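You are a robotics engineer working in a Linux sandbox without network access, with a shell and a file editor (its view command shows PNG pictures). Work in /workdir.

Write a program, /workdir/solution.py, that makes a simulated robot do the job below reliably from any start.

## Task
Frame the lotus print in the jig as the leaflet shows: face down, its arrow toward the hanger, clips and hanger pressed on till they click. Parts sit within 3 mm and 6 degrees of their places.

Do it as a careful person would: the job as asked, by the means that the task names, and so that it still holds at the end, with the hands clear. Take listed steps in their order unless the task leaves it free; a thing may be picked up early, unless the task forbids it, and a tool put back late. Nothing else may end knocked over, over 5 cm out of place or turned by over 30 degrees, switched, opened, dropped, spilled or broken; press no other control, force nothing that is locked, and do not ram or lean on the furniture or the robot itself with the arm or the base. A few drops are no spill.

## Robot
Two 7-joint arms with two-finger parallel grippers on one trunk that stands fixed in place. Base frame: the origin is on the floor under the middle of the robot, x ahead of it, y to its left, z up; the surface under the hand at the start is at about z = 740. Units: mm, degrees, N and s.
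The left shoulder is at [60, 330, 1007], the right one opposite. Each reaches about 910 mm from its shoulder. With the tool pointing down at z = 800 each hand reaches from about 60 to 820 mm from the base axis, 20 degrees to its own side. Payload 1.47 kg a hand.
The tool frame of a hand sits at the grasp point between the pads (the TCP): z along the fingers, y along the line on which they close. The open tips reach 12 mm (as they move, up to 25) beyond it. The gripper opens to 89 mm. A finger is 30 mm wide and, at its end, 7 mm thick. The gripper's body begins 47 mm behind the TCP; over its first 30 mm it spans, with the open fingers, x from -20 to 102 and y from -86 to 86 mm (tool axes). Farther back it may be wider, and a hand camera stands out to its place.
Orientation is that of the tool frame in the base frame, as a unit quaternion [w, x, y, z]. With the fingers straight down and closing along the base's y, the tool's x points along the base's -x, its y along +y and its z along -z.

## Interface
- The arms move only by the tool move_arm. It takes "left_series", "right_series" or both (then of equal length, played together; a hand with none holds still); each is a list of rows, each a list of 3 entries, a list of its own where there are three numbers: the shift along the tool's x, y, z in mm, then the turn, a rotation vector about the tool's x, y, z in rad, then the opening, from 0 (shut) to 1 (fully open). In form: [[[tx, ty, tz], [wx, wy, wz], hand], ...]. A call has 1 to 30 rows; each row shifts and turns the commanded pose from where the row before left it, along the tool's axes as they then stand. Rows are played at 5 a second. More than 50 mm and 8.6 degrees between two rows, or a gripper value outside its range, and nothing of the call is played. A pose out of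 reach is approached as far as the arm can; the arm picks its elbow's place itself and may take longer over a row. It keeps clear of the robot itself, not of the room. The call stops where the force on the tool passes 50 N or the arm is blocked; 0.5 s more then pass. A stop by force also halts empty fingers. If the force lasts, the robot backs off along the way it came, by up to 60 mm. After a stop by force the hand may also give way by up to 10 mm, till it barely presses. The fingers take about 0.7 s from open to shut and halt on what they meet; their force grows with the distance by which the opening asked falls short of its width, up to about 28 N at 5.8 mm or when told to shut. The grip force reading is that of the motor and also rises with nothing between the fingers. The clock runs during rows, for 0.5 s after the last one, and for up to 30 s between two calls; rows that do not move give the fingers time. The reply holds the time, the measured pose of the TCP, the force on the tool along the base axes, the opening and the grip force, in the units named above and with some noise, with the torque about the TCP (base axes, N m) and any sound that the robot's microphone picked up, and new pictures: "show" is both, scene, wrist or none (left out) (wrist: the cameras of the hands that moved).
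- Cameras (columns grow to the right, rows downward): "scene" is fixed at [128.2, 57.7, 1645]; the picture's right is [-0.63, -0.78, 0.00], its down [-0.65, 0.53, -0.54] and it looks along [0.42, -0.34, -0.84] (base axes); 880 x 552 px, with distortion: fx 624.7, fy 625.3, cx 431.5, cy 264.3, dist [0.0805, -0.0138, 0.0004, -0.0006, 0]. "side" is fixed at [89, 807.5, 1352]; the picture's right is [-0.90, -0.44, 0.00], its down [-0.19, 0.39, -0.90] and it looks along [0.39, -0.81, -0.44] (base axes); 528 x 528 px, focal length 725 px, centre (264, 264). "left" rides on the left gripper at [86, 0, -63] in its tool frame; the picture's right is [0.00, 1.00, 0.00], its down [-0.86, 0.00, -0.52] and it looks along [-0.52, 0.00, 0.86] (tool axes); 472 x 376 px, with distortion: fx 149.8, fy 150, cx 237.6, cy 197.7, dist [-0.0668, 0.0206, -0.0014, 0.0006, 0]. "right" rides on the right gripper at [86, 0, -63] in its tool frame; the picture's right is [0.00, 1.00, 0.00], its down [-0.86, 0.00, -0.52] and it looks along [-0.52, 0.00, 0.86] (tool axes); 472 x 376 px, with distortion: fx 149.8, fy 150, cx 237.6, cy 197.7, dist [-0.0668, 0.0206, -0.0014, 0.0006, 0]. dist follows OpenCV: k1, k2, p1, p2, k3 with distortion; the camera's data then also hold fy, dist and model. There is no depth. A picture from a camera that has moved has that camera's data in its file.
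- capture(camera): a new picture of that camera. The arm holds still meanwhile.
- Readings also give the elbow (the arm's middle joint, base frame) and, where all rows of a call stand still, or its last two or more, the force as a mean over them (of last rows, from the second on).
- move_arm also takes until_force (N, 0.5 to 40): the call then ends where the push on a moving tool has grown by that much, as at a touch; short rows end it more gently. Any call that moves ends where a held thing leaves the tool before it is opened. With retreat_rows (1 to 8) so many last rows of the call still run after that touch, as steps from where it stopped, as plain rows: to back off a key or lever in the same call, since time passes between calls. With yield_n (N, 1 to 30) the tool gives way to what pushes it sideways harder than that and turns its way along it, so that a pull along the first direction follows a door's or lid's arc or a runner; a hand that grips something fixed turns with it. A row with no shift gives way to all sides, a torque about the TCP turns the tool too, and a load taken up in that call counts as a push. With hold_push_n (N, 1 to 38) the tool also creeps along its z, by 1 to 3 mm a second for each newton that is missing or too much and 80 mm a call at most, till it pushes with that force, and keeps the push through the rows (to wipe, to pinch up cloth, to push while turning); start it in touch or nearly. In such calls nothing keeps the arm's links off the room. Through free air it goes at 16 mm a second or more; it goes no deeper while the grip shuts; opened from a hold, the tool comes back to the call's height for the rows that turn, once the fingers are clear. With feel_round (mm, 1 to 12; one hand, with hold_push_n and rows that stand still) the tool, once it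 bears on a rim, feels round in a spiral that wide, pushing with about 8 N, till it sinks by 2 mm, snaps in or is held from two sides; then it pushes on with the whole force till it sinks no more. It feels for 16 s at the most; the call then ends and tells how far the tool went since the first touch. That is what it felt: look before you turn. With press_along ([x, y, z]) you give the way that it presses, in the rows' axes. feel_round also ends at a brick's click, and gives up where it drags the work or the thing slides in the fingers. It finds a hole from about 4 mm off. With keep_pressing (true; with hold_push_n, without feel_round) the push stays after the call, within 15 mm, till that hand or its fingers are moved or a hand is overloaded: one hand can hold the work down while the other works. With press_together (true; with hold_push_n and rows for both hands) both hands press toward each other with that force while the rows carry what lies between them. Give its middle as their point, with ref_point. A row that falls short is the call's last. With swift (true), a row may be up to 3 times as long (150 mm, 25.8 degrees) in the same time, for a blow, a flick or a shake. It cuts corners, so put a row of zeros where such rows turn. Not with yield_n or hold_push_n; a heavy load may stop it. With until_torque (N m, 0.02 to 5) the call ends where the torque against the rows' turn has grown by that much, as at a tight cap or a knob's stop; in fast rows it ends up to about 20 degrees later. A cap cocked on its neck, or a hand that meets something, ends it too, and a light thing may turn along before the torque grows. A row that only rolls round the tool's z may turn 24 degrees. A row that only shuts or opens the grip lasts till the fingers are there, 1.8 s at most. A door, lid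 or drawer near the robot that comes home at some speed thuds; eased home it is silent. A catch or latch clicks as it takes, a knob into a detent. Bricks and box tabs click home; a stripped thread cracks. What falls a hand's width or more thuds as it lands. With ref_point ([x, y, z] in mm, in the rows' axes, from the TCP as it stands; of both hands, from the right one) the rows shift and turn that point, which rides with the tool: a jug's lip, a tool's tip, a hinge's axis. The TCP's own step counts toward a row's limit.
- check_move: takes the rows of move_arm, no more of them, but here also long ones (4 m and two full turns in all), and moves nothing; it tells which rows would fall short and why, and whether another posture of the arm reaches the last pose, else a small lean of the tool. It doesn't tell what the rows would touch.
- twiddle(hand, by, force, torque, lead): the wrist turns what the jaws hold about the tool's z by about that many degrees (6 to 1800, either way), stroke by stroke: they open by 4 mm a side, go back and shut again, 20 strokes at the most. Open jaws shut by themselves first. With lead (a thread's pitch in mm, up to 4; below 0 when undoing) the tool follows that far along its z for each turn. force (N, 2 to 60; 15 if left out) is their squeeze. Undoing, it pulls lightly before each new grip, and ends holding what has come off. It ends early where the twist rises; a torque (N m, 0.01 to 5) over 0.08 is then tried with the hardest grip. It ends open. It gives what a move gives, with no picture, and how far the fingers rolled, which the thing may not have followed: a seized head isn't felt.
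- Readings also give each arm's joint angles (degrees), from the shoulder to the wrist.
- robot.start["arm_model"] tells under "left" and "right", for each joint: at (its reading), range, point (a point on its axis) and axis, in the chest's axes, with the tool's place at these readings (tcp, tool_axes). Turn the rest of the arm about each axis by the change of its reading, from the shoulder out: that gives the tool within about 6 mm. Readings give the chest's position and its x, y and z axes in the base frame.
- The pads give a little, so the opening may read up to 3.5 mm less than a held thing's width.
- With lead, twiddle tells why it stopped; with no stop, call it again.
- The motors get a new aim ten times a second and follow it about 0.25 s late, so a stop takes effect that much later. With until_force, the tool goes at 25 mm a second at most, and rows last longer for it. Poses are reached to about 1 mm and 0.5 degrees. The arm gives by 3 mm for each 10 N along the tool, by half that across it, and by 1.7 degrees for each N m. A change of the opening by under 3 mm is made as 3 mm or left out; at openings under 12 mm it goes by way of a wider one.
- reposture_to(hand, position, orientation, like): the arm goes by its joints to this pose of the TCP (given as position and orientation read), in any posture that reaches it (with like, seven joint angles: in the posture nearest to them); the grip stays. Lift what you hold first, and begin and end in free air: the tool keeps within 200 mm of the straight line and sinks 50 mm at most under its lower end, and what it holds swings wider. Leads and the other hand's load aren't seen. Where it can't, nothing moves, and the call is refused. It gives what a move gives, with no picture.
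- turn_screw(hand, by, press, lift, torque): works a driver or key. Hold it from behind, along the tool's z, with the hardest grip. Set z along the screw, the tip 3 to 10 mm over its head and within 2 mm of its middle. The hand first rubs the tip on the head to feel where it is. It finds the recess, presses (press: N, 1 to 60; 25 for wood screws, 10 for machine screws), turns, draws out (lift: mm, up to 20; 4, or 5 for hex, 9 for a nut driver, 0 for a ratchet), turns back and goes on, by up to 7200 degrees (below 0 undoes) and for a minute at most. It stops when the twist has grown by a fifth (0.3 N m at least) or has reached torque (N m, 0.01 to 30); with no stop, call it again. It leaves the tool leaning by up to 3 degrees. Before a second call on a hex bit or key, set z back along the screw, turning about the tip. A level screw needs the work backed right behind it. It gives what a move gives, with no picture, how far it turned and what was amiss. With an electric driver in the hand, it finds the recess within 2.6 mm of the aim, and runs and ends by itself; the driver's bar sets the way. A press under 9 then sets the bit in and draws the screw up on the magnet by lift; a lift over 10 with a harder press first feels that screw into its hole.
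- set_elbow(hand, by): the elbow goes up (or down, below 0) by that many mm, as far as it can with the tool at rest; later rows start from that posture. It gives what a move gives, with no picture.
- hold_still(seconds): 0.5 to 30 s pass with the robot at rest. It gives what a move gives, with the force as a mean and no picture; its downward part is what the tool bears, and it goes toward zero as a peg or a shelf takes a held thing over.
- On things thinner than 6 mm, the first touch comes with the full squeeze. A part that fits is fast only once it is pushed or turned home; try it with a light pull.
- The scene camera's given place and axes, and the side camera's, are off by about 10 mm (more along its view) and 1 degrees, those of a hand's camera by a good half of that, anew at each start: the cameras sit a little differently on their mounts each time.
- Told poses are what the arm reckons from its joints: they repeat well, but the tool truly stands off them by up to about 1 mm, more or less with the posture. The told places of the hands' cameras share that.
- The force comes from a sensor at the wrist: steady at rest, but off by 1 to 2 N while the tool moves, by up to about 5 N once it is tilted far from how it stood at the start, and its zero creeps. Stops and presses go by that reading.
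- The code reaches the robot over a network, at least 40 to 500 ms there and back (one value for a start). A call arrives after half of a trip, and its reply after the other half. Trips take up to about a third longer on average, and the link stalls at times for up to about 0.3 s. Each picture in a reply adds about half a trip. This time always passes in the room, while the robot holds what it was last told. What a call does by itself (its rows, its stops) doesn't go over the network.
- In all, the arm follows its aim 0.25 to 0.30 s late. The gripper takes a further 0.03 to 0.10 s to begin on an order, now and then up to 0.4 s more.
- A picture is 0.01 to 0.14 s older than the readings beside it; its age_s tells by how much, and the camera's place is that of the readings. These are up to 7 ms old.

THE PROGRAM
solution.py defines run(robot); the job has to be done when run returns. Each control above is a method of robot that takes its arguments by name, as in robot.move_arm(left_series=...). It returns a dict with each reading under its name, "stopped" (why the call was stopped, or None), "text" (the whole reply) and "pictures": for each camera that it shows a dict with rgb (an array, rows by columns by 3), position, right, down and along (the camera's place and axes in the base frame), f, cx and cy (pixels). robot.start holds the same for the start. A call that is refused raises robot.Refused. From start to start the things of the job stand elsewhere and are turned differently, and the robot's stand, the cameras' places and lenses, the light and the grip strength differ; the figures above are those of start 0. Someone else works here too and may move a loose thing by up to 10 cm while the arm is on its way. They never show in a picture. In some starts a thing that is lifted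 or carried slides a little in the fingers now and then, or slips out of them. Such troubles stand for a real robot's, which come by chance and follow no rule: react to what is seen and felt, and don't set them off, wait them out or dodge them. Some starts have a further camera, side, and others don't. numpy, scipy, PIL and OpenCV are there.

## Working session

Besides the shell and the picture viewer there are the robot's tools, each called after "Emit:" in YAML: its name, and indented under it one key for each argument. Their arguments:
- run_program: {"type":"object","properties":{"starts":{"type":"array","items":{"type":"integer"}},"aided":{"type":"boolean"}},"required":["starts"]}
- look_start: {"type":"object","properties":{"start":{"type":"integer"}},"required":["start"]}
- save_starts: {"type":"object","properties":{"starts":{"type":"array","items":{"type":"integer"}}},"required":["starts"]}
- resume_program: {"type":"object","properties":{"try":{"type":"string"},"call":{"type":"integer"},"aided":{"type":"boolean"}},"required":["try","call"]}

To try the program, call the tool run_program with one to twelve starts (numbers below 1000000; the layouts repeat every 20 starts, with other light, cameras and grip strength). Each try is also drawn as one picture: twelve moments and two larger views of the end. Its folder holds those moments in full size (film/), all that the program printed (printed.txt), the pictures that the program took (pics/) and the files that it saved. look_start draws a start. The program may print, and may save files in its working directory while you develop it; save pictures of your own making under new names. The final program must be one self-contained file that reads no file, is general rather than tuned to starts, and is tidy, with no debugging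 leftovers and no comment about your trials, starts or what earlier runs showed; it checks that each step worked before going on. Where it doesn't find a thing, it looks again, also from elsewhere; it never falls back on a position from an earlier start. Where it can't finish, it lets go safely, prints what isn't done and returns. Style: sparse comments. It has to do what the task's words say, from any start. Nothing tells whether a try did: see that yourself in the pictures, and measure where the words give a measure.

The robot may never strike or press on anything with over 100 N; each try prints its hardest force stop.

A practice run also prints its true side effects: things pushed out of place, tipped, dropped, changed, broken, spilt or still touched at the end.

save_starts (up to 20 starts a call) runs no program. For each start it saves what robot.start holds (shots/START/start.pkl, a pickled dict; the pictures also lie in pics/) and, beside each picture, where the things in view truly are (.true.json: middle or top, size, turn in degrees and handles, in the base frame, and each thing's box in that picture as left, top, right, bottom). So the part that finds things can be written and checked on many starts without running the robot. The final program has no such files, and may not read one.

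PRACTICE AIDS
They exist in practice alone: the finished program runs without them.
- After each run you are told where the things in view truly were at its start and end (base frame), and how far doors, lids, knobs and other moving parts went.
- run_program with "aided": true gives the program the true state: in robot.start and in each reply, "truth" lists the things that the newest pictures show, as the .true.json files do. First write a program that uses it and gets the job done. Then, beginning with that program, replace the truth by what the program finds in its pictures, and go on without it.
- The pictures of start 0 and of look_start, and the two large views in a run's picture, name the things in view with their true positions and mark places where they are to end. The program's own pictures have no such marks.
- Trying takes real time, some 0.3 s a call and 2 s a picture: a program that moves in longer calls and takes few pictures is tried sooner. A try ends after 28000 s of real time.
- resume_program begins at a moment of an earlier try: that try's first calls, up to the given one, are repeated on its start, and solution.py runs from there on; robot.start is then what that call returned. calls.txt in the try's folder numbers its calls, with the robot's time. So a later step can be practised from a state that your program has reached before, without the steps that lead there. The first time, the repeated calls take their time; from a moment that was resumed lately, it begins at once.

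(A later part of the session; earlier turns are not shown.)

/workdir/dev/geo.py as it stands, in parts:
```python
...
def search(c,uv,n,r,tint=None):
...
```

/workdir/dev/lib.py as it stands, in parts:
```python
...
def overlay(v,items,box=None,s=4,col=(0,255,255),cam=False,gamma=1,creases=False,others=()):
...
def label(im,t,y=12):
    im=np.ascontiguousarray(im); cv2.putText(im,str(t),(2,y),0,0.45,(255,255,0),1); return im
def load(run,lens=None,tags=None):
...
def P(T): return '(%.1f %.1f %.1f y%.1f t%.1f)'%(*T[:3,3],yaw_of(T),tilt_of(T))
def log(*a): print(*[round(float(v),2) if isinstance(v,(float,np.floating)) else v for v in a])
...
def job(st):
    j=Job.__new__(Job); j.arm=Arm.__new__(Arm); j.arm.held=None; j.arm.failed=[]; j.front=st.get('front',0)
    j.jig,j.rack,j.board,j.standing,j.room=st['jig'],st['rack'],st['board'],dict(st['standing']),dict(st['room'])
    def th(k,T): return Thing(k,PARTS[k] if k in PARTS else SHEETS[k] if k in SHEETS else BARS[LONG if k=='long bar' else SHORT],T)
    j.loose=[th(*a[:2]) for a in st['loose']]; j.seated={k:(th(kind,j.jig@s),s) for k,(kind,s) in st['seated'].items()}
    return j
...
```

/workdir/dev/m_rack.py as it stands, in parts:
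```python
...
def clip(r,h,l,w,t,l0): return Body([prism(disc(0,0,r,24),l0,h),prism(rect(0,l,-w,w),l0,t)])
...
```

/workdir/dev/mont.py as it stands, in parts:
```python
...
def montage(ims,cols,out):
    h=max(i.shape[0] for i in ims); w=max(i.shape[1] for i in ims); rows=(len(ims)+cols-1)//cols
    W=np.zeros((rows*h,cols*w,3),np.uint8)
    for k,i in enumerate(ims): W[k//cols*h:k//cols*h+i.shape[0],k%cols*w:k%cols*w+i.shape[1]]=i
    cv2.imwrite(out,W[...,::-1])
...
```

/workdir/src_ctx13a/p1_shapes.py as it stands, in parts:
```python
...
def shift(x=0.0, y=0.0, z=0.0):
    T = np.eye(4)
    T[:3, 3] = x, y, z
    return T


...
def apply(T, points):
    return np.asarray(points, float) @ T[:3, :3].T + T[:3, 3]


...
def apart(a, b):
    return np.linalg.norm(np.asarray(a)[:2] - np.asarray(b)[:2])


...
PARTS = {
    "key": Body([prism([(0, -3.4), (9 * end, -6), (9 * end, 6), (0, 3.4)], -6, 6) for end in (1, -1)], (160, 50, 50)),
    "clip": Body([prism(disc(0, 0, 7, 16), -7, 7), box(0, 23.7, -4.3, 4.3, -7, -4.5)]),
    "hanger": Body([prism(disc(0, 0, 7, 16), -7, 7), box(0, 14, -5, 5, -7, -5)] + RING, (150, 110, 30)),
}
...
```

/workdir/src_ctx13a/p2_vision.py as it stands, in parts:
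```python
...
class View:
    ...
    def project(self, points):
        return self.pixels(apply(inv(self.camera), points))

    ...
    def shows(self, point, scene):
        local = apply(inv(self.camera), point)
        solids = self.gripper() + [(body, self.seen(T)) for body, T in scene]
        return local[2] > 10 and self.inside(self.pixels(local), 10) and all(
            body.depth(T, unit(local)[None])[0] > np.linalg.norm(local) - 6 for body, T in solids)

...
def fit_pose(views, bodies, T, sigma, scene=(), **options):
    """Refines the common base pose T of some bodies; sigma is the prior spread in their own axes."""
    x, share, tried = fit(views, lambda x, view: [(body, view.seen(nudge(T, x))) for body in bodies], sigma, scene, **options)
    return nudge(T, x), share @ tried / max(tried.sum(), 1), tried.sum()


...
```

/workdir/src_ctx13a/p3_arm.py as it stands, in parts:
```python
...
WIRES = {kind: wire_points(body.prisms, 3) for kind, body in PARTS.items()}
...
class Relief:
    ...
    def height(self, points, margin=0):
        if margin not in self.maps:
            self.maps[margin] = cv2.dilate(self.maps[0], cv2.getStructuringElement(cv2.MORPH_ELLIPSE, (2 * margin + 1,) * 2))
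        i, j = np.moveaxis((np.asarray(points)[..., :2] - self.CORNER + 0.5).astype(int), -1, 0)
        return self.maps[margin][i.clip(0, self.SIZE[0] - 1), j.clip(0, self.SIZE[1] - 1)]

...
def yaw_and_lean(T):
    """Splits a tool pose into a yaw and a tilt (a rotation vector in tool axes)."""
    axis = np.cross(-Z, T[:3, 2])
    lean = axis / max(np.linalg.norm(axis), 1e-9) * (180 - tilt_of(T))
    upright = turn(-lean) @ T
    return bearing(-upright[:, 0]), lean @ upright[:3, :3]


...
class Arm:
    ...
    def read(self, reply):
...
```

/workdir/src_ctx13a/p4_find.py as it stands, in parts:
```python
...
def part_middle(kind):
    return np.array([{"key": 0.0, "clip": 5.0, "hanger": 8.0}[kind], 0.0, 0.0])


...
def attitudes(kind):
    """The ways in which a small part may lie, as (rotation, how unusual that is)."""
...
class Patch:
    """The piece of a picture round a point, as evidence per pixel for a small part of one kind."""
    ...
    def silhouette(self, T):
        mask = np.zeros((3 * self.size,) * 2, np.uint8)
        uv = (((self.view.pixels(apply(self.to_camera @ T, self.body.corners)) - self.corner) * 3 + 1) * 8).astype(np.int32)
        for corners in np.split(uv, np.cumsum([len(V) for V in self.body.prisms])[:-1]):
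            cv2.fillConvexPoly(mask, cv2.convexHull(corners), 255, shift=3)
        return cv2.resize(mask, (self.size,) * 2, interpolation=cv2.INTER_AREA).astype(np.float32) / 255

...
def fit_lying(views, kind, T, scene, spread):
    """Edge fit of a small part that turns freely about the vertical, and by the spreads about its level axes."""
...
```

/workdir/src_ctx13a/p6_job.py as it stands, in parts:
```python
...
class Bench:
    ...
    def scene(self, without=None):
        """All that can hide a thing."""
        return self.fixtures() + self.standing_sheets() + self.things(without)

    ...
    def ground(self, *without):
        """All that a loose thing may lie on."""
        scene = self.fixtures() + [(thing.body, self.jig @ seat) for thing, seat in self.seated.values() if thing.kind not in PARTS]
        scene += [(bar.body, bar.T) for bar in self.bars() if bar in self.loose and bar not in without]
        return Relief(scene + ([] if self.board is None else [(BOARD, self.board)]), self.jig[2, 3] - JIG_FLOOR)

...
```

View /tmp/v.png

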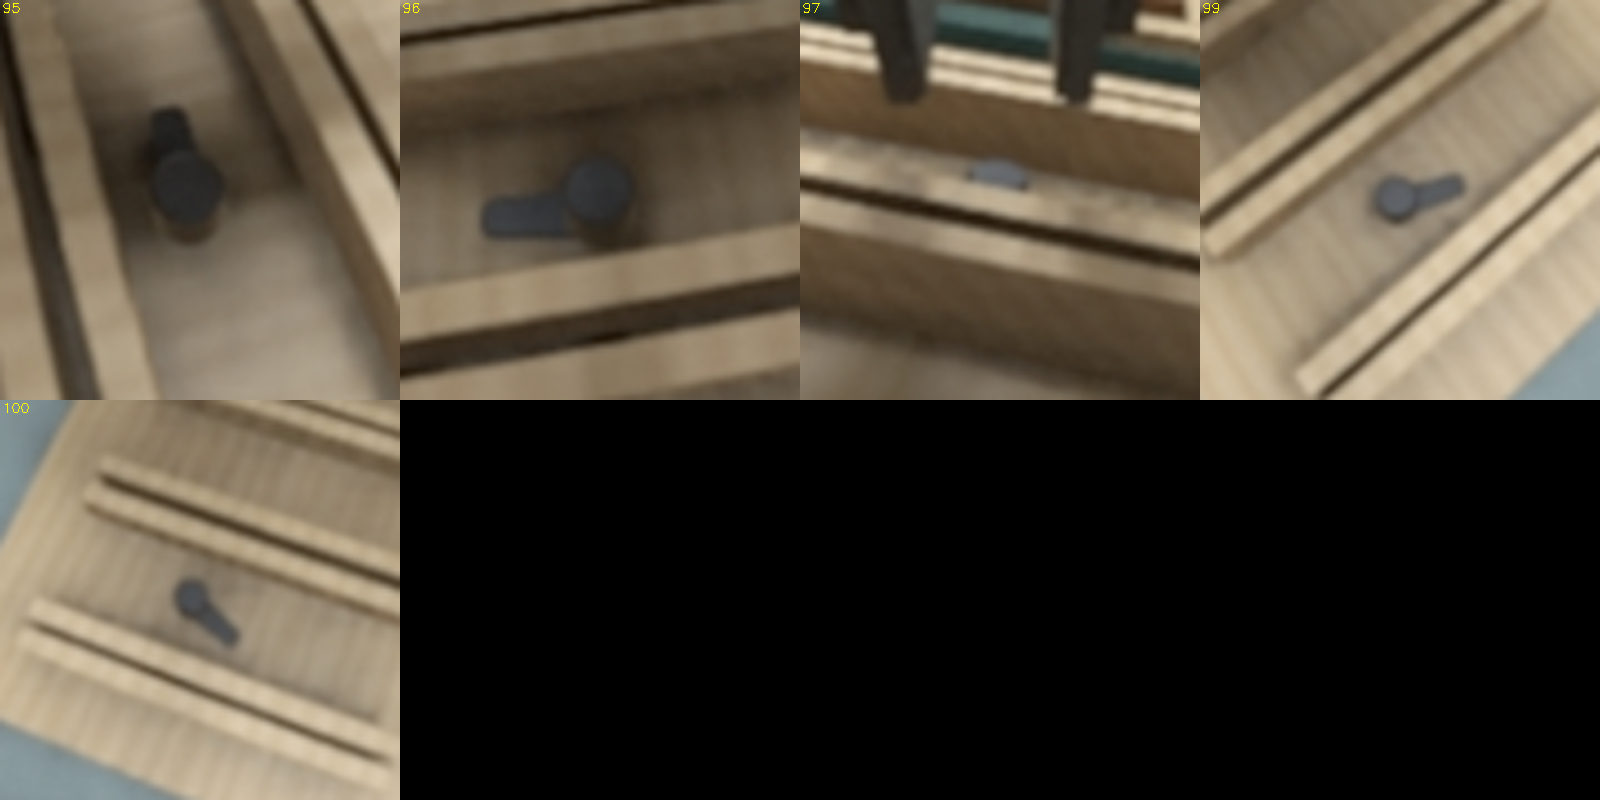

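```bash
cd /workdir && cat > dev/t100.py <<'E'
import sys,re; sys.path.insert(0,'/workdir/dev')
exec(open('/workdir/dev/lib.py').read())
def cands(views,kind,point,scene,ground):
    views = [view for view in views if view.shows(point, scene)]
    patches = [Patch(view, kind, point, scene) for view in views]
    if not patches: return []
    across = np.arange(-11, 11.1)
    shifts = np.array(list(itertools.product(across, across, (-4.5, -1.5, 1.5, 4.5)))).reshape(len(across), -1, 3)
    moved = [(view.project(point + shifts) - view.project(point) + patch.slack).astype(np.float32) for view, patch in zip(views, patches)]
    tries = []
    for R, odd in attitudes(kind):
        T = shift(*point) @ R @ shift(*-part_middle(kind))
        score = sum(cv2.remap(cv2.matchTemplate(patch.layer, patch.silhouette(T), cv2.TM_CCORR), uv[..., 0], uv[..., 1], cv2.INTER_LINEAR) for patch, uv in zip(patches, moved))
        tries.append((score.max() * (1 - 0.01 * odd), odd, shift(*shifts.reshape(-1, 3)[score.argmax()]) @ T))
    tries.sort(key=lambda item: -item[0]); res=[]
    for _, odd, T in [item for item in tries if item[1]][:5] + [item for item in tries if not item[1]][:4]:
        for spread in (10, 10), (0.01, 8 if kind != "key" and abs(T[2, 2]) < 0.5 else 0.01):
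            U = fit_lying(views, kind, T, scene, spread)
            _,share,_=fit_pose(views,[PARTS[kind]],U,[.01]*6,scene,radii=(1.5,),spacing=2)
            evidence, shown, area = np.array([patch.evidence(U) for patch in patches]).T
            points, weight = apply(U, WIRES[kind]), shown / (area + 1)
            gap = min((points[:, 2] - ground.height(points, 1)).min(), 8)
            usual = not odd and spread[0] < 1
            sure = np.clip(evidence / (shown + 1), -1, 1.3) @ weight / (weight.sum() + 0.5)
            favour = 0.03 * usual * (3 if kind == "key" and abs(U[2, 1]) > 0.9 else 1) - 0.03 * np.clip(gap - 1.5, 0, 6)
            res.append(dict(ev=evidence.sum(),favour=favour,sure=sure,usual=usual,U=U,share=share,gap=gap))
            if odd: break
    return res
out=[]
runs=sorted(glob.glob('/workdir/runs/02[26]_start*'))[int(sys.argv[1])::2]
for r in runs:
    name=os.path.basename(r); V={v.n:v for v in load(name)}
    for l in open(r+'/log.txt'):
        m=re.match(r'\[c\d+ p(\d+)\] pinch (\w+) \((\S+) (\S+) (\S+) ',l)
        if not m: continue
        n=int(m[1]); views=[V.get(n-2),V.get(n-1)]
        if None in views or not all('inspect' in v.tag for v in views): continue
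        j=job(views[1].state); kind=m[2]; p=np.array([float(m[k]) for k in (3,4,5)])
        part=min([t for t in j.loose if t.kind==kind],key=lambda t:apart(t.middle,p))
        point=part.middle if apart(part.middle,p)<12 else p
        out.append((name,n,kind,cands(views,kind,point,j.scene(part),j.ground())))
    pickle.dump(out,open('/tmp/cands%s.pkl'%sys.argv[1],'wb'))
E
(python3 dev/t100.py 0 > /tmp/o0 2>&1 &) ; (python3 dev/t100.py 1 > /tmp/o1 2>&1 &); sleep 5; cat /tmp/o0 /tmp/o1; grep -n "far bar" -B1 -A3 runs/026_start92/log.txt | grep -v "File\|\^\|~" | cut -c1-200 | head -40
```

```text
44-[c54 p27] bar seated near bar [ 0.    0.11 -0.23] [-0.05  0.    0.06] 0.96 0.21 0.96 0.97
45:[c54 p27] CKPT far bar 54
46-[c55 p28] bar again [ 1.21  0.26 -0.08] [-0.04  0.02 -0.08] 0.96
47-[c57 p28] take pinned short bar 28.0 28.0 [0.3  0.19 1.08] [-0.2 -0.1  0. ]
48-[c59 p29] jig [ 0.57 -0.19  0.  ] 0.97 106.0
--
138-[c154 p45] jig [-0.29  0.57  0.  ] 0.87 137.0
139:[c154 p45] bar seated far bar [ 0.65  0.1  -0.15] [-0.15  0.03  0.48] 0.88 0.92 0.88 0.84
140-[c154 p45] CKPT near right key 154
141-[c156 p47] part key (534.6 -376.4 746.1 y162.7 t90.0) 1.04 1.32
142-[c156 p47] pinch key (534.6 -376.4 746.1 y162.7 t90.0) (18, 26, False) -107.0 [ -0. -24.   0.] [ 3.    0.   27.02]
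```

```bash
cd /workdir && sed -n 8,139p runs/026_start92/log.txt | grep -v "File \|\^\|~\|^    \|^$\|Traceback" | cut -c1-190
```

```text
[c16 p10] bar 117.9 (514.2 124.3 745.1 y-9.2 t0.3) [0.84 0.39 0.95 0.35]
[c16 p10] bar 92.5 (496.0 -49.0 744.6 y167.1 t0.6) [0.54 0.95]
[c25 p18] rack [-0.65 -0.81  0.02] 0.74 2715.0
[c25 p18] part key (534.1 -376.5 746.0 y165.9 t90.0) 1.15 0.66
[c25 p18] part key (442.5 -453.3 754.1 y33.9 t0.0) 1.11 0.43
[c25 p18] part key (375.6 -422.0 754.1 y156.7 t0.0) 1.11 0.75
[c25 p18] part key (502.3 -507.0 754.1 y14.5 t0.0) 1.01 0.39
[c25 p18] part hanger (383.2 -678.2 747.0 y6.1 t0.0) 0.88 0.64
[c25 p18] part clip (392.9 -366.0 747.0 y20.0 t90.2) 1.15 0.6
[c25 p18] part clip (368.7 -388.0 755.1 y178.0 t0.0) 1.1 0.43
[c25 p18] part clip (357.5 -496.9 755.1 y-62.3 t0.0) 1.09 -0.69
[c25 p18] part clip (414.2 -536.2 755.1 y33.9 t0.0) 1.02 -0.66
[c25 p18] CKPT right bar 25
[c26 p19] bar again [ 0.13 -0.44  0.03] [-0.16  0.03  0.08] 0.89
[c28 p19] take long bar 28.0 28.0 [-0.58 -0.26  0.8 ] [ 0.  -0.4  0.4]
[c29 p20] jig [-0.3  -0.43  0.  ] 0.87 171.0
[c29 p20] in hand long bar [-0.81 -0.02 -0.25  0.   -0.07 -0.01] [0.88 0.9  0.84 0.83 0.9  0.81 0.84]
[c31 p20] bar down [0.47 0.23 0.34] [-0.2 -0.4  0. ] [0.06, -0.05, 0.0]
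[c34 p21] jig [0.09 0.19 0.  ] 0.82 180.0
[c34 p21] bar seated right bar [1.12 0.5  0.17] [-0.07 -0.04  0.06] 0.94 0.64 0.94 0.94
[c34 p21] CKPT left bar 34
[c36 p22] bar again [ 1.43 -0.3  -0.36] [-0.24  0.03 -0.08] 0.98
[c38 p22] take long bar 28.0 28.0 [ 1.03 -0.05  0.5 ] [ 0.2 -0.6  0.1]
[c39 p23] jig [0.59 0.09 0.  ] 0.91 148.0
[c39 p23] in hand long bar [ 0.03 -0.12 -0.19 -0.01 -0.04  0.02] [0.91 0.91 0.88 0.91 0.93 0.87 0.91]
[c41 p23] bar down [-0.68  0.52  0.06] [-0.3  0.1 -0.6] [0.01, -0.1, 0.02]
[c44 p24] jig [-0.46  0.13  0.  ] 0.84 159.0
[c44 p24] bar seated left bar [-0.85  0.15 -0.05] [-0.13 -0.    0.27] 0.95 0.73 0.95 0.96
[c44 p24] CKPT near bar 44
[c45 p25] bar again [ 0.45 -0.17 -0.09] [0.01 0.01 0.07] 0.96
[c47 p25] take plain short bar 28.0 28.0 [-0.27  0.53  0.48] [-0.4 -0.4  0.1]
[c48 p26] jig [ 0.02 -0.    0.  ] 0.96 127.0
[c48 p26] in hand plain short bar [ 0.55 -0.16  0.01 -0.01  0.05 -0.04] [0.93 0.74 0.94 0.77 0.91 0.9  0.84]
[c50 p26] bar down [0.82 1.47 3.54] [-0.2 -0.2 -0.8] [0.03, -0.03, 0.02]
[c51 p26] bar pressed [0.22 0.23 0.42] [-0.1 -0.2 -0.1] [0.07, -0.04, -0.02]
[c54 p27] jig [-0.08 -0.    0.  ] 0.91 149.0
[c54 p27] bar seated near bar [ 0.    0.11 -0.23] [-0.05  0.    0.06] 0.96 0.21 0.96 0.97
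[c54 p27] CKPT far bar 54
[c55 p28] bar again [ 1.21  0.26 -0.08] [-0.04  0.02 -0.08] 0.96
[c57 p28] take pinned short bar 28.0 28.0 [0.3  0.19 1.08] [-0.2 -0.1  0. ]
[c59 p29] jig [ 0.57 -0.19  0.  ] 0.97 106.0
[c59 p29] in hand pinned short bar [ 1.75  0.85 -6.76 11.77  3.46  0.4 ] [0.79 0.86 0.83 0.65 0.94 0.93 0.86]
[c61 p29] bar down [ 0.01 -1.94 17.79] [ 0.5 -0.3  1.5] [0.12, 0.03, 0.0]
[c63 p29] bar down [-0.18 -1.51 17.35] [ 0.  -0.2  0. ] [0.03, -0.01, 0.0]
[c65 p29] bar down [ 1.18 -1.1  17.7 ] [ 0.1 -0.1 -0.1] [0.05, -0.01, -0.01]
[c67 p29] bar down [-0.77 -1.54 16.91] [0.4 0.  0.3] [0.01, -0.02, 0.01]
[c68 p30] jig [ 0.2  -0.15  0.  ] 0.89 158.0
[c68 p30] in hand pinned short bar [ 0.64 -0.09 -0.03  0.02 -0.02 -0.  ] [0.86 0.9  0.89 0.9  0.9  0.77 0.9 ]
[c70 p30] bar down [-0.01 -1.57 17.4 ] [ 0.4  0.1 -0.3] [-0.02, 0.05, 0.02]
[c72 p30] bar down [ 2.67 -1.39 16.82] [ 0.2 -0.3  0.3] [0.06, 0.01, -0.01]
[c74 p30] bar down [-2.54 -2.27 16.59] [ 0.3 -0.1  0.2] [0.06, 0.01, 0.0]
[c76 p30] bar down [ 0.38 -1.25 17.58] [0.3 0.1 0.4] [0.03, 0.06, 0.02]
[c78 p30] bar down [ 0.26 -1.42 16.96] [ 0.1 -0.3  0.4] [0.04, -0.04, -0.01]
<run_path>.Lost: the pinned short bar does not go down into the jig
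[c82 p32] jig [-0.52  0.63  0.  ] 0.95 111.0
[c82 p32] fallen bar [(np.float64(0.87), '(625.1 -236.5 760.2 y89.5 t7.2)'), (np.float64(0.88), '(625.1 -236.5 760.2 y89.5 t7.2)'), (np.float64(0.86), '(625.2 -236.4 760.2 y89.4 t7.2)'), (np
[c85 p32] felt bar 780.54 (625.1 -236.5 760.2 y89.5 t7.2) 1.45
[c86 p33] bar again [-1.95 -0.45  0.07] [-0.01 -0.01 -0.1 ] 0.73
[c88 p33] take pinned short bar 28.0 28.0 [-0.13  0.44  0.88] [ 0.  -0.1  0. ]
[c89 p34] jig [ 0.38 -0.44  0.  ] 0.87 115.0
[c89 p34] in hand pinned short bar [-1.02  0.72 -4.73 11.52  3.34  0.42] [0.74 0.73 0.69 0.73 0.88 0.89 0.83]
[c91 p34] bar down [ 0.33 -1.01 18.95] [ 0.2 -0.2  0.6] [0.08, 0.0, 0.0]
[c93 p34] bar down [-0.69 -2.07 16.87] [ 0.5 -0.6  1.3] [0.18, -0.03, -0.05]
[c95 p34] bar down [ 1.15 -1.28 16.85] [ 0.3 -0.2  0.2] [0.0, -0.01, 0.03]
[c97 p34] bar down [-1.23 -2.68 16.43] [ 0.2 -0.4  0.6] [0.07, 0.0, 0.0]
[c98 p35] jig [-0.09 -0.24  0.  ] 0.91 162.0
[c98 p35] in hand pinned short bar [ 1.36  0.15 -1.13  0.03 -1.45 -0.29] [0.81 0.87 0.58 0.87 0.87 0.61 0.87]
[c100 p35] bar down [ 0.36 -1.71 18.79] [ 0.3 -0.6 -0.1] [0.08, 0.05, 0.0]
[c102 p35] bar down [ 1.99 -1.43 19.5 ] [ 0.4 -0.7  0.6] [0.12, 0.02, -0.02]
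[c104 p35] bar down [-2.22 -2.06 18.91] [ 0.2 -0.4  0.7] [0.1, -0.02, -0.01]
[c106 p35] bar down [-0.15 -1.61 18.43] [ 0.4 -0.6  0.2] [0.13, 0.03, -0.02]
[c108 p35] bar down [ 0.17 -0.73 17.78] [ 0.4 -0.5  0.4] [0.09, -0.01, -0.02]
<run_path>.Lost: the pinned short bar does not go down into the jig
[c112 p37] jig [-0.16  0.74  0.  ] 0.97 109.0
[c112 p37] fallen bar [(np.float64(0.83), '(624.6 -235.4 761.6 y89.6 t6.0)'), (np.float64(0.83), '(625.2 -234.1 768.2 y90.1 t0.1)'), (np.float64(0.83), '(624.6 -235.3 761.7 y89.6 t6.0)'), (n
[c115 p37] felt bar 781.14 (624.6 -235.3 761.7 y89.6 t6.0) 1.2
[c116 p38] bar again [-3.1  -1.59  0.08] [ 0.08 -0.    1.33] 0.52
[c118 p38] take pinned short bar 28.0 28.5 [-0.25 -0.48  0.28] [0.  0.  0.6]
[c119 p39] jig [ 0.31 -0.72  0.  ] 0.88 113.0
[c119 p39] in hand pinned short bar [ 3.62  0.35 -1.52  0.06  0.3  -0.25] [0.67 0.77 0.75 0.7  0.8  0.82 0.82]
[c121 p39] bar down [-0.49 -1.49 15.98] [ 0.5 -0.3  1.5] [0.17, 0.03, -0.03]
[c123 p39] bar down [ 0.77 -1.45 16.27] [-0.1 -0.5  0.4] [0.12, -0.01, 0.0]
[c125 p39] bar down [ 0.39 -1.41 15.87] [ 0.2 -0.6  0.1] [0.12, 0.0, -0.02]
[c127 p39] bar down [-0.69 -1.78 15.98] [ 0.1 -0.4  0.1] [0.11, 0.0, 0.0]
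[c128 p40] jig [-0.27  0.14  0.  ] 0.92 103.0
[c128 p40] in hand pinned short bar [ 1.74 -0.48  2.45 -0.09 -0.83  0.36] [0.69 0.67 0.78 0.67 0.7  0.77 0.72]
[c130 p40] bar down [ 0.23 -1.64 14.76] [-0.5 -0.5  0.9] [0.1, -0.04, 0.02]
[c132 p40] bar down [ 1.99 -1.42 14.66] [ 0.  -0.6  0.2] [0.09, -0.02, -0.02]
[c134 p40] bar down [-1.87 -1.94 14.16] [ 0.1 -0.6  0.7] [0.12, 0.02, 0.01]
[c136 p40] bar down [ 0.13 -2.04 14.16] [-0.1 -0.8  0.2] [0.1, 0.01, 0.0]
[c138 p40] bar down [-0.62 -0.99 14.02] [ 0.1 -0.7  0.4] [0.16, 0.04, -0.01]
<run_path>.Lost: the pinned short bar does not go down into the jig
[c142 p42] jig [-0.21  0.43  0.  ] 0.96 112.0
[c142 p42] fallen bar [(np.float64(0.86), '(626.1 -229.8 762.1 y89.3 t6.2)'), (np.float64(0.86), '(626.1 -229.8 762.1 y89.3 t6.2)'), (np.float64(0.86), '(626.1 -229.8 762.1 y89.3 t6.2)'), (n
[c145 p42] felt bar 781.24 (626.1 -229.8 762.1 y89.3 t6.2) 0.86
[c146 p43] bar again [ 2.14 -1.26  0.09] [0.11 0.01 0.79] 0.57
[c148 p43] take pinned short bar 28.0 28.5 [-0.07 -0.11 -0.37] [-0.5 -0.3  0.5]
[c149 p44] jig [ 0.25 -0.5   0.  ] 0.88 118.0
[c149 p44] in hand pinned short bar [ 1.94  0.14 -0.53  0.01  1.9   0.17] [0.69 0.87 0.86 0.69 0.87 0.87 0.87]
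[c151 p44] bar down [-0.25 -0.15  2.3 ] [ 0.5 -0.6  0.7] [-0.07, 0.01, 0.0]
[c154 p45] jig [-0.29  0.57  0.  ] 0.87 137.0
[c154 p45] bar seated far bar [ 0.65  0.1  -0.15] [-0.15  0.03  0.48] 0.88 0.92 0.88 0.84
```

```bash
cd /workdir && python3 - <<'E'
import sys; sys.path.insert(0,'/workdir/dev')
exec(open('/workdir/dev/lib.py').read())
V={v.n:v for v in load('026_start92')}
ims=[]
for n in (27,28,29,30,33,38,43,44,25):
    v=V[n]; print(n,v.tag,P(v.tool),yaw_and_lean(v.tool))
    ims.append(label(cv2.resize(overlay(v,[],(100,100,372,376),s=2,gamma=0.8),(500,500)),n))
montage(ims,3,'/tmp/v.png')
print(P(V[28].state['jig']))
E
```

```text
27 seat_bar/pick_bar/travel/_play2 (511.6 72.9 806.4 y170.7 t179.6) (np.float64(-9.334795861308638), array([-0.1 , -0.39, -0.  ]))
28 lower_bar/hover/travel/_play2 (613.2 -233.4 808.9 y-89.8 t179.9) (np.float64(90.22874447386569), array([-0.13, -0.06,  0.  ]))
29 lower_bar/hover/travel/_play2 (616.8 -233.2 801.7 y-89.5 t167.5) (np.float64(90.82215627132892), array([-12.08,  -3.36,  -0.  ]))
30 find_fallen_bar/see/travel/_play2 (603.5 -235.3 954.3 y-10.0 t170.2) (np.float64(169.97368289545085), array([-0.05,  9.79, -0.  ]))
33 lower_bar/hover/travel/_play2 (614.2 -233.4 808.4 y-90.0 t179.6) (np.float64(90.01756999774149), array([-0.09,  0.38,  0.  ]))
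38 lower_bar/hover/travel/_play2 (613.5 -234.3 808.2 y-89.6 t179.7) (np.float64(90.40266349901944), array([-0.14, -0.26,  0.  ]))
43 lower_bar/hover/travel/_play2 (613.0 -233.9 807.8 y-89.7 t179.7) (np.float64(90.32617806357003), array([-0.19, -0.18,  0.  ]))
44 seat_bar/see/travel/_play2 (510.0 -239.4 861.0 y0.3 t179.7) (np.float64(-179.67624232560948), array([ 0.14, -0.24, -0.  ]))
25 lower_bar/hover/travel/_play2 (402.6 -244.2 808.4 y90.2 t179.9) (np.float64(-89.80067170950068), array([ 0.13,  0.01, -0.  ]))
(507.6 -239.3 752.0 y0.2 t0.0)
```

View /tmp/v.png

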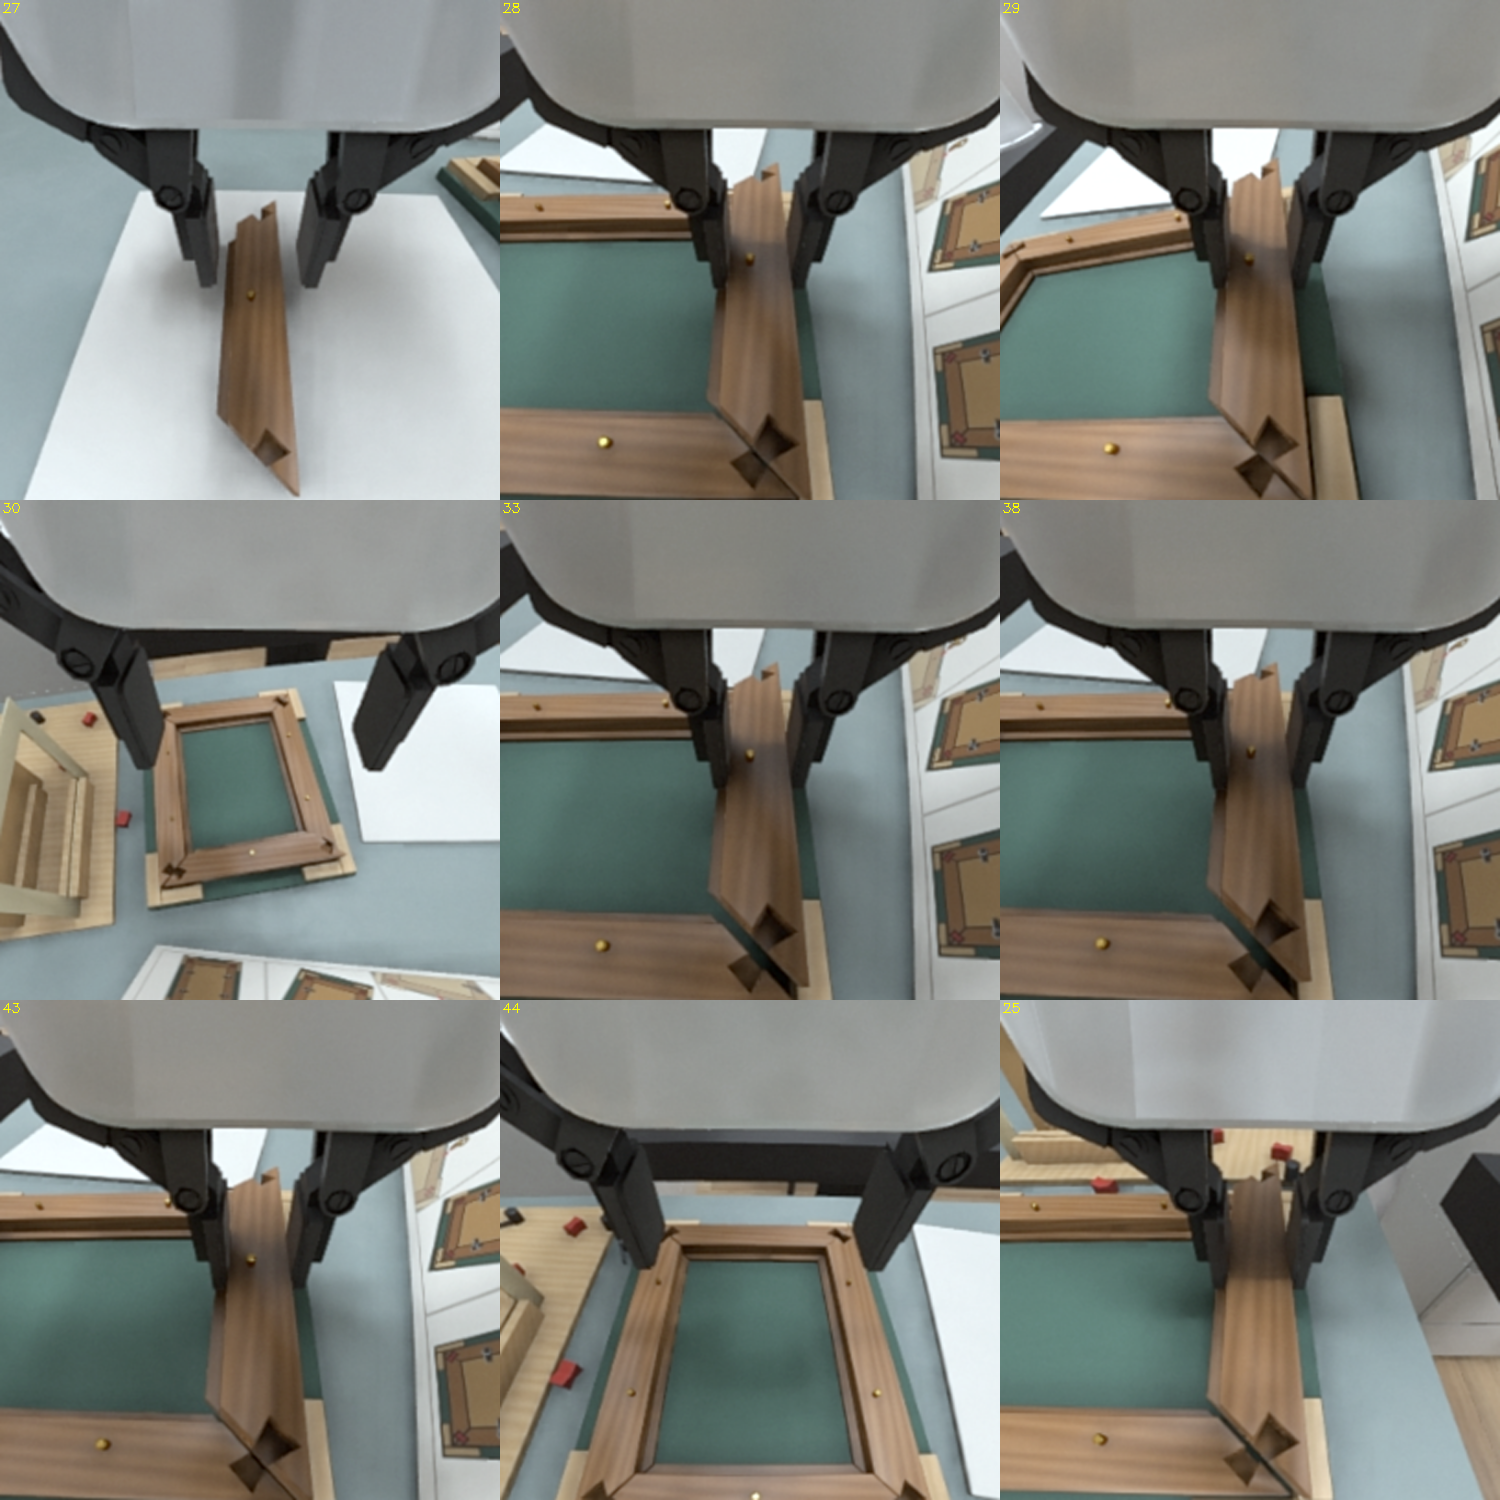

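```bash
cd /workdir && python3 - <<'E'
import glob,re
import numpy as np
for f in sorted(glob.glob('/workdir/runs/01[4-9]_start*/log.txt')+glob.glob('/workdir/runs/02*_start*/log.txt')):
    L=open(f).read().splitlines(); w=None
    for i,l in enumerate(L):
        m=re.search(r'take .*bar 28.0 (\S+)',l)
        if m: w=m[1]
        m=re.search(r'in hand .*bar \[(.*?)\] \[(.*?)\]',l)
        if m:
            x=np.array(m[1].split(),float)
            if abs(x[3])>1 or abs(x[4])>2 or abs(x[2])>2:
                nx=[k for k in L[i+1:i+6] if 'bar down' in k][:1]
                print(f.split('/')[3],l.split(']')[0],w,x,m[2],nx and re.search(r'down (\[.*?\])',nx[0])[1])
E
```

```text
021_start79 [c30 p20 28.1 [ 0.18 -0.04  3.58  0.02  2.57  0.12] 0.74 0.95 0.93 0.74 0.81 0.8  0.78 [0.73 0.28 5.5 ]
022_start72 [c56 p29 28.1 [-0.06 -0.17  2.05 -0.   -0.15  0.03] 0.81 0.88 0.87 0.74 0.89 0.9  0.72 [0.27 0.11 0.32]
022_start83 [c28 p20 28.1 [ 0.33  0.03  4.56 -0.07 -1.24  0.03] 0.67 0.85 0.92 0.83 0.82 0.94 0.84 [0.57 0.72 0.72]
022_start83 [c47 p26 28.1 [ 1.78 -0.08 -4.7   7.5   2.33 -0.01] 0.78 0.84 0.84 0.75 0.93 0.93 0.82 [ 0.24 -1.48 18.34]
022_start86 [c57 p29 28.1 [ 0.33  0.09  2.36  0.19 -0.8   0.12] 0.82 0.92 0.85 0.93 0.91 0.81 0.91 [-0.08  0.18  1.17]
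022_start89 [c36 p21 28.0 [-0.31  0.06  3.31 -0.07  1.79  0.17] 0.65 0.79 0.79 0.67 0.68 0.82 0.77 [-0.12  2.26  0.06]
026_start80 [c30 p20 27.9 [0.31 0.03 3.06 0.06 3.02 0.06] 0.67 0.67 0.88 0.88 0.73 0.88 0.84 [-0.48 -0.2   0.77]
026_start92 [c59 p29 28.0 [ 1.75  0.85 -6.76 11.77  3.46  0.4 ] 0.79 0.86 0.83 0.65 0.94 0.93 0.86 [ 0.01 -1.94 17.79]
026_start92 [c89 p34 28.0 [-1.02  0.72 -4.73 11.52  3.34  0.42] 0.74 0.73 0.69 0.73 0.88 0.89 0.83 [ 0.33 -1.01 18.95]
026_start92 [c128 p40 28.5 [ 1.74 -0.48  2.45 -0.09 -0.83  0.36] 0.69 0.67 0.78 0.67 0.7  0.77 0.72 [ 0.23 -1.64 14.76]
026_start94 [c56 p29 28.0 [-0.64 -0.01  2.33  0.09 -3.41  0.07] 0.75 0.91 0.85 0.91 0.9  0.89 0.87 [-0.47  0.57  1.04]
026_start95 [c39 p23 28.1 [-0.3  -0.28  5.26 -0.4   5.67  0.1 ] 0.66 0.67 0.82 0.55 0.71 0.85 0.71 [-0.51 -0.3   1.  ]
026_start97 [c40 p25 28.1 [ 1.6  -0.67 -2.35 -0.07  0.14 -0.29] 0.81 0.85 0.49 0.43 0.82 0.51 0.43 [-0.3   1.23  2.32]
```

```bash
cd /workdir && python3 - <<'E'
import glob,pickle,os
import numpy as np
import sys; sys.path.insert(0,'/workdir/dev')
for r in sorted(glob.glob('/workdir/runs/02[0-6]_start*')):
    fs=sorted(glob.glob(r+'/views/*.pkl'))
    if len(fs)<20: continue
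    out=[]
    for f in (fs[19],fs[-1]):
        p,w,tag,truth,*more=pickle.load(open(f,'rb')); st=more[1]
        if st['rack'] is None: continue
        out.append((st['jig'][:2,3].round(),(st['rack'][:2,3]-st['jig'][:2,3]).round()))
    n=int(r.split('start')[1])
    if out and (abs(out[0][1][0])>8 or abs(out[-1][1][0])>8 or not -290<out[-1][1][1]<-260): print(os.path.basename(r),n%20,out)
E
grep -l "rack has been moved" runs/*/printed.txt; grep -i "leaflet" v/all_truth.txt | head -3; cat /tmp/o0 /tmp/o1
```

```text
020_start62 2 [(array([ 608., -290.]), array([  -1., -274.])), (array([ 663., -301.]), array([ -55., -263.]))]
020_start63 3 [(array([ 558., -190.]), array([ -29., -273.])), (array([ 557., -190.]), array([ -27., -273.]))]
020_start68 8 [(array([ 505., -335.]), array([  53., -280.])), (array([ 504., -335.]), array([  54., -280.]))]
020_start69 9 [(array([ 457., -290.]), array([  -8., -292.])), (array([ 457., -290.]), array([  -7., -291.]))]
021_start72 12 [(array([ 508., -240.]), array([ -17., -272.])), (array([ 508., -239.]), array([ -21., -264.]))]
021_start83 3 [(array([ 557., -190.]), array([ -28., -274.])), (array([ 557., -190.]), array([ -28., -274.]))]
022_start72 12 [(array([ 508., -240.]), array([ -17., -273.])), (array([ 508., -239.]), array([ -16., -273.]))]
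022_start83 3 [(array([ 557., -190.]), array([ -28., -274.])), (array([ 557., -190.]), array([ -31., -266.]))]
022_start88 8 [(array([ 504., -335.]), array([  54., -279.])), (array([ 504., -335.]), array([  53., -279.]))]
022_start89 9 [(array([ 458., -289.]), array([  -8., -292.])), (array([ 458., -289.]), array([  -9., -292.]))]
026_start92 12 [(array([ 508., -239.]), array([ -17., -273.])), (array([ 507., -239.]), array([ -16., -273.]))]
026_start97 17 [(array([ 609., -190.]), array([   5., -281.])), (array([ 519., -199.]), array([  94., -272.]))]
026_start98 18 [(array([ 457., -241.]), array([  -1., -274.])), (array([ 527., -234.]), array([ -70., -280.]))]
```

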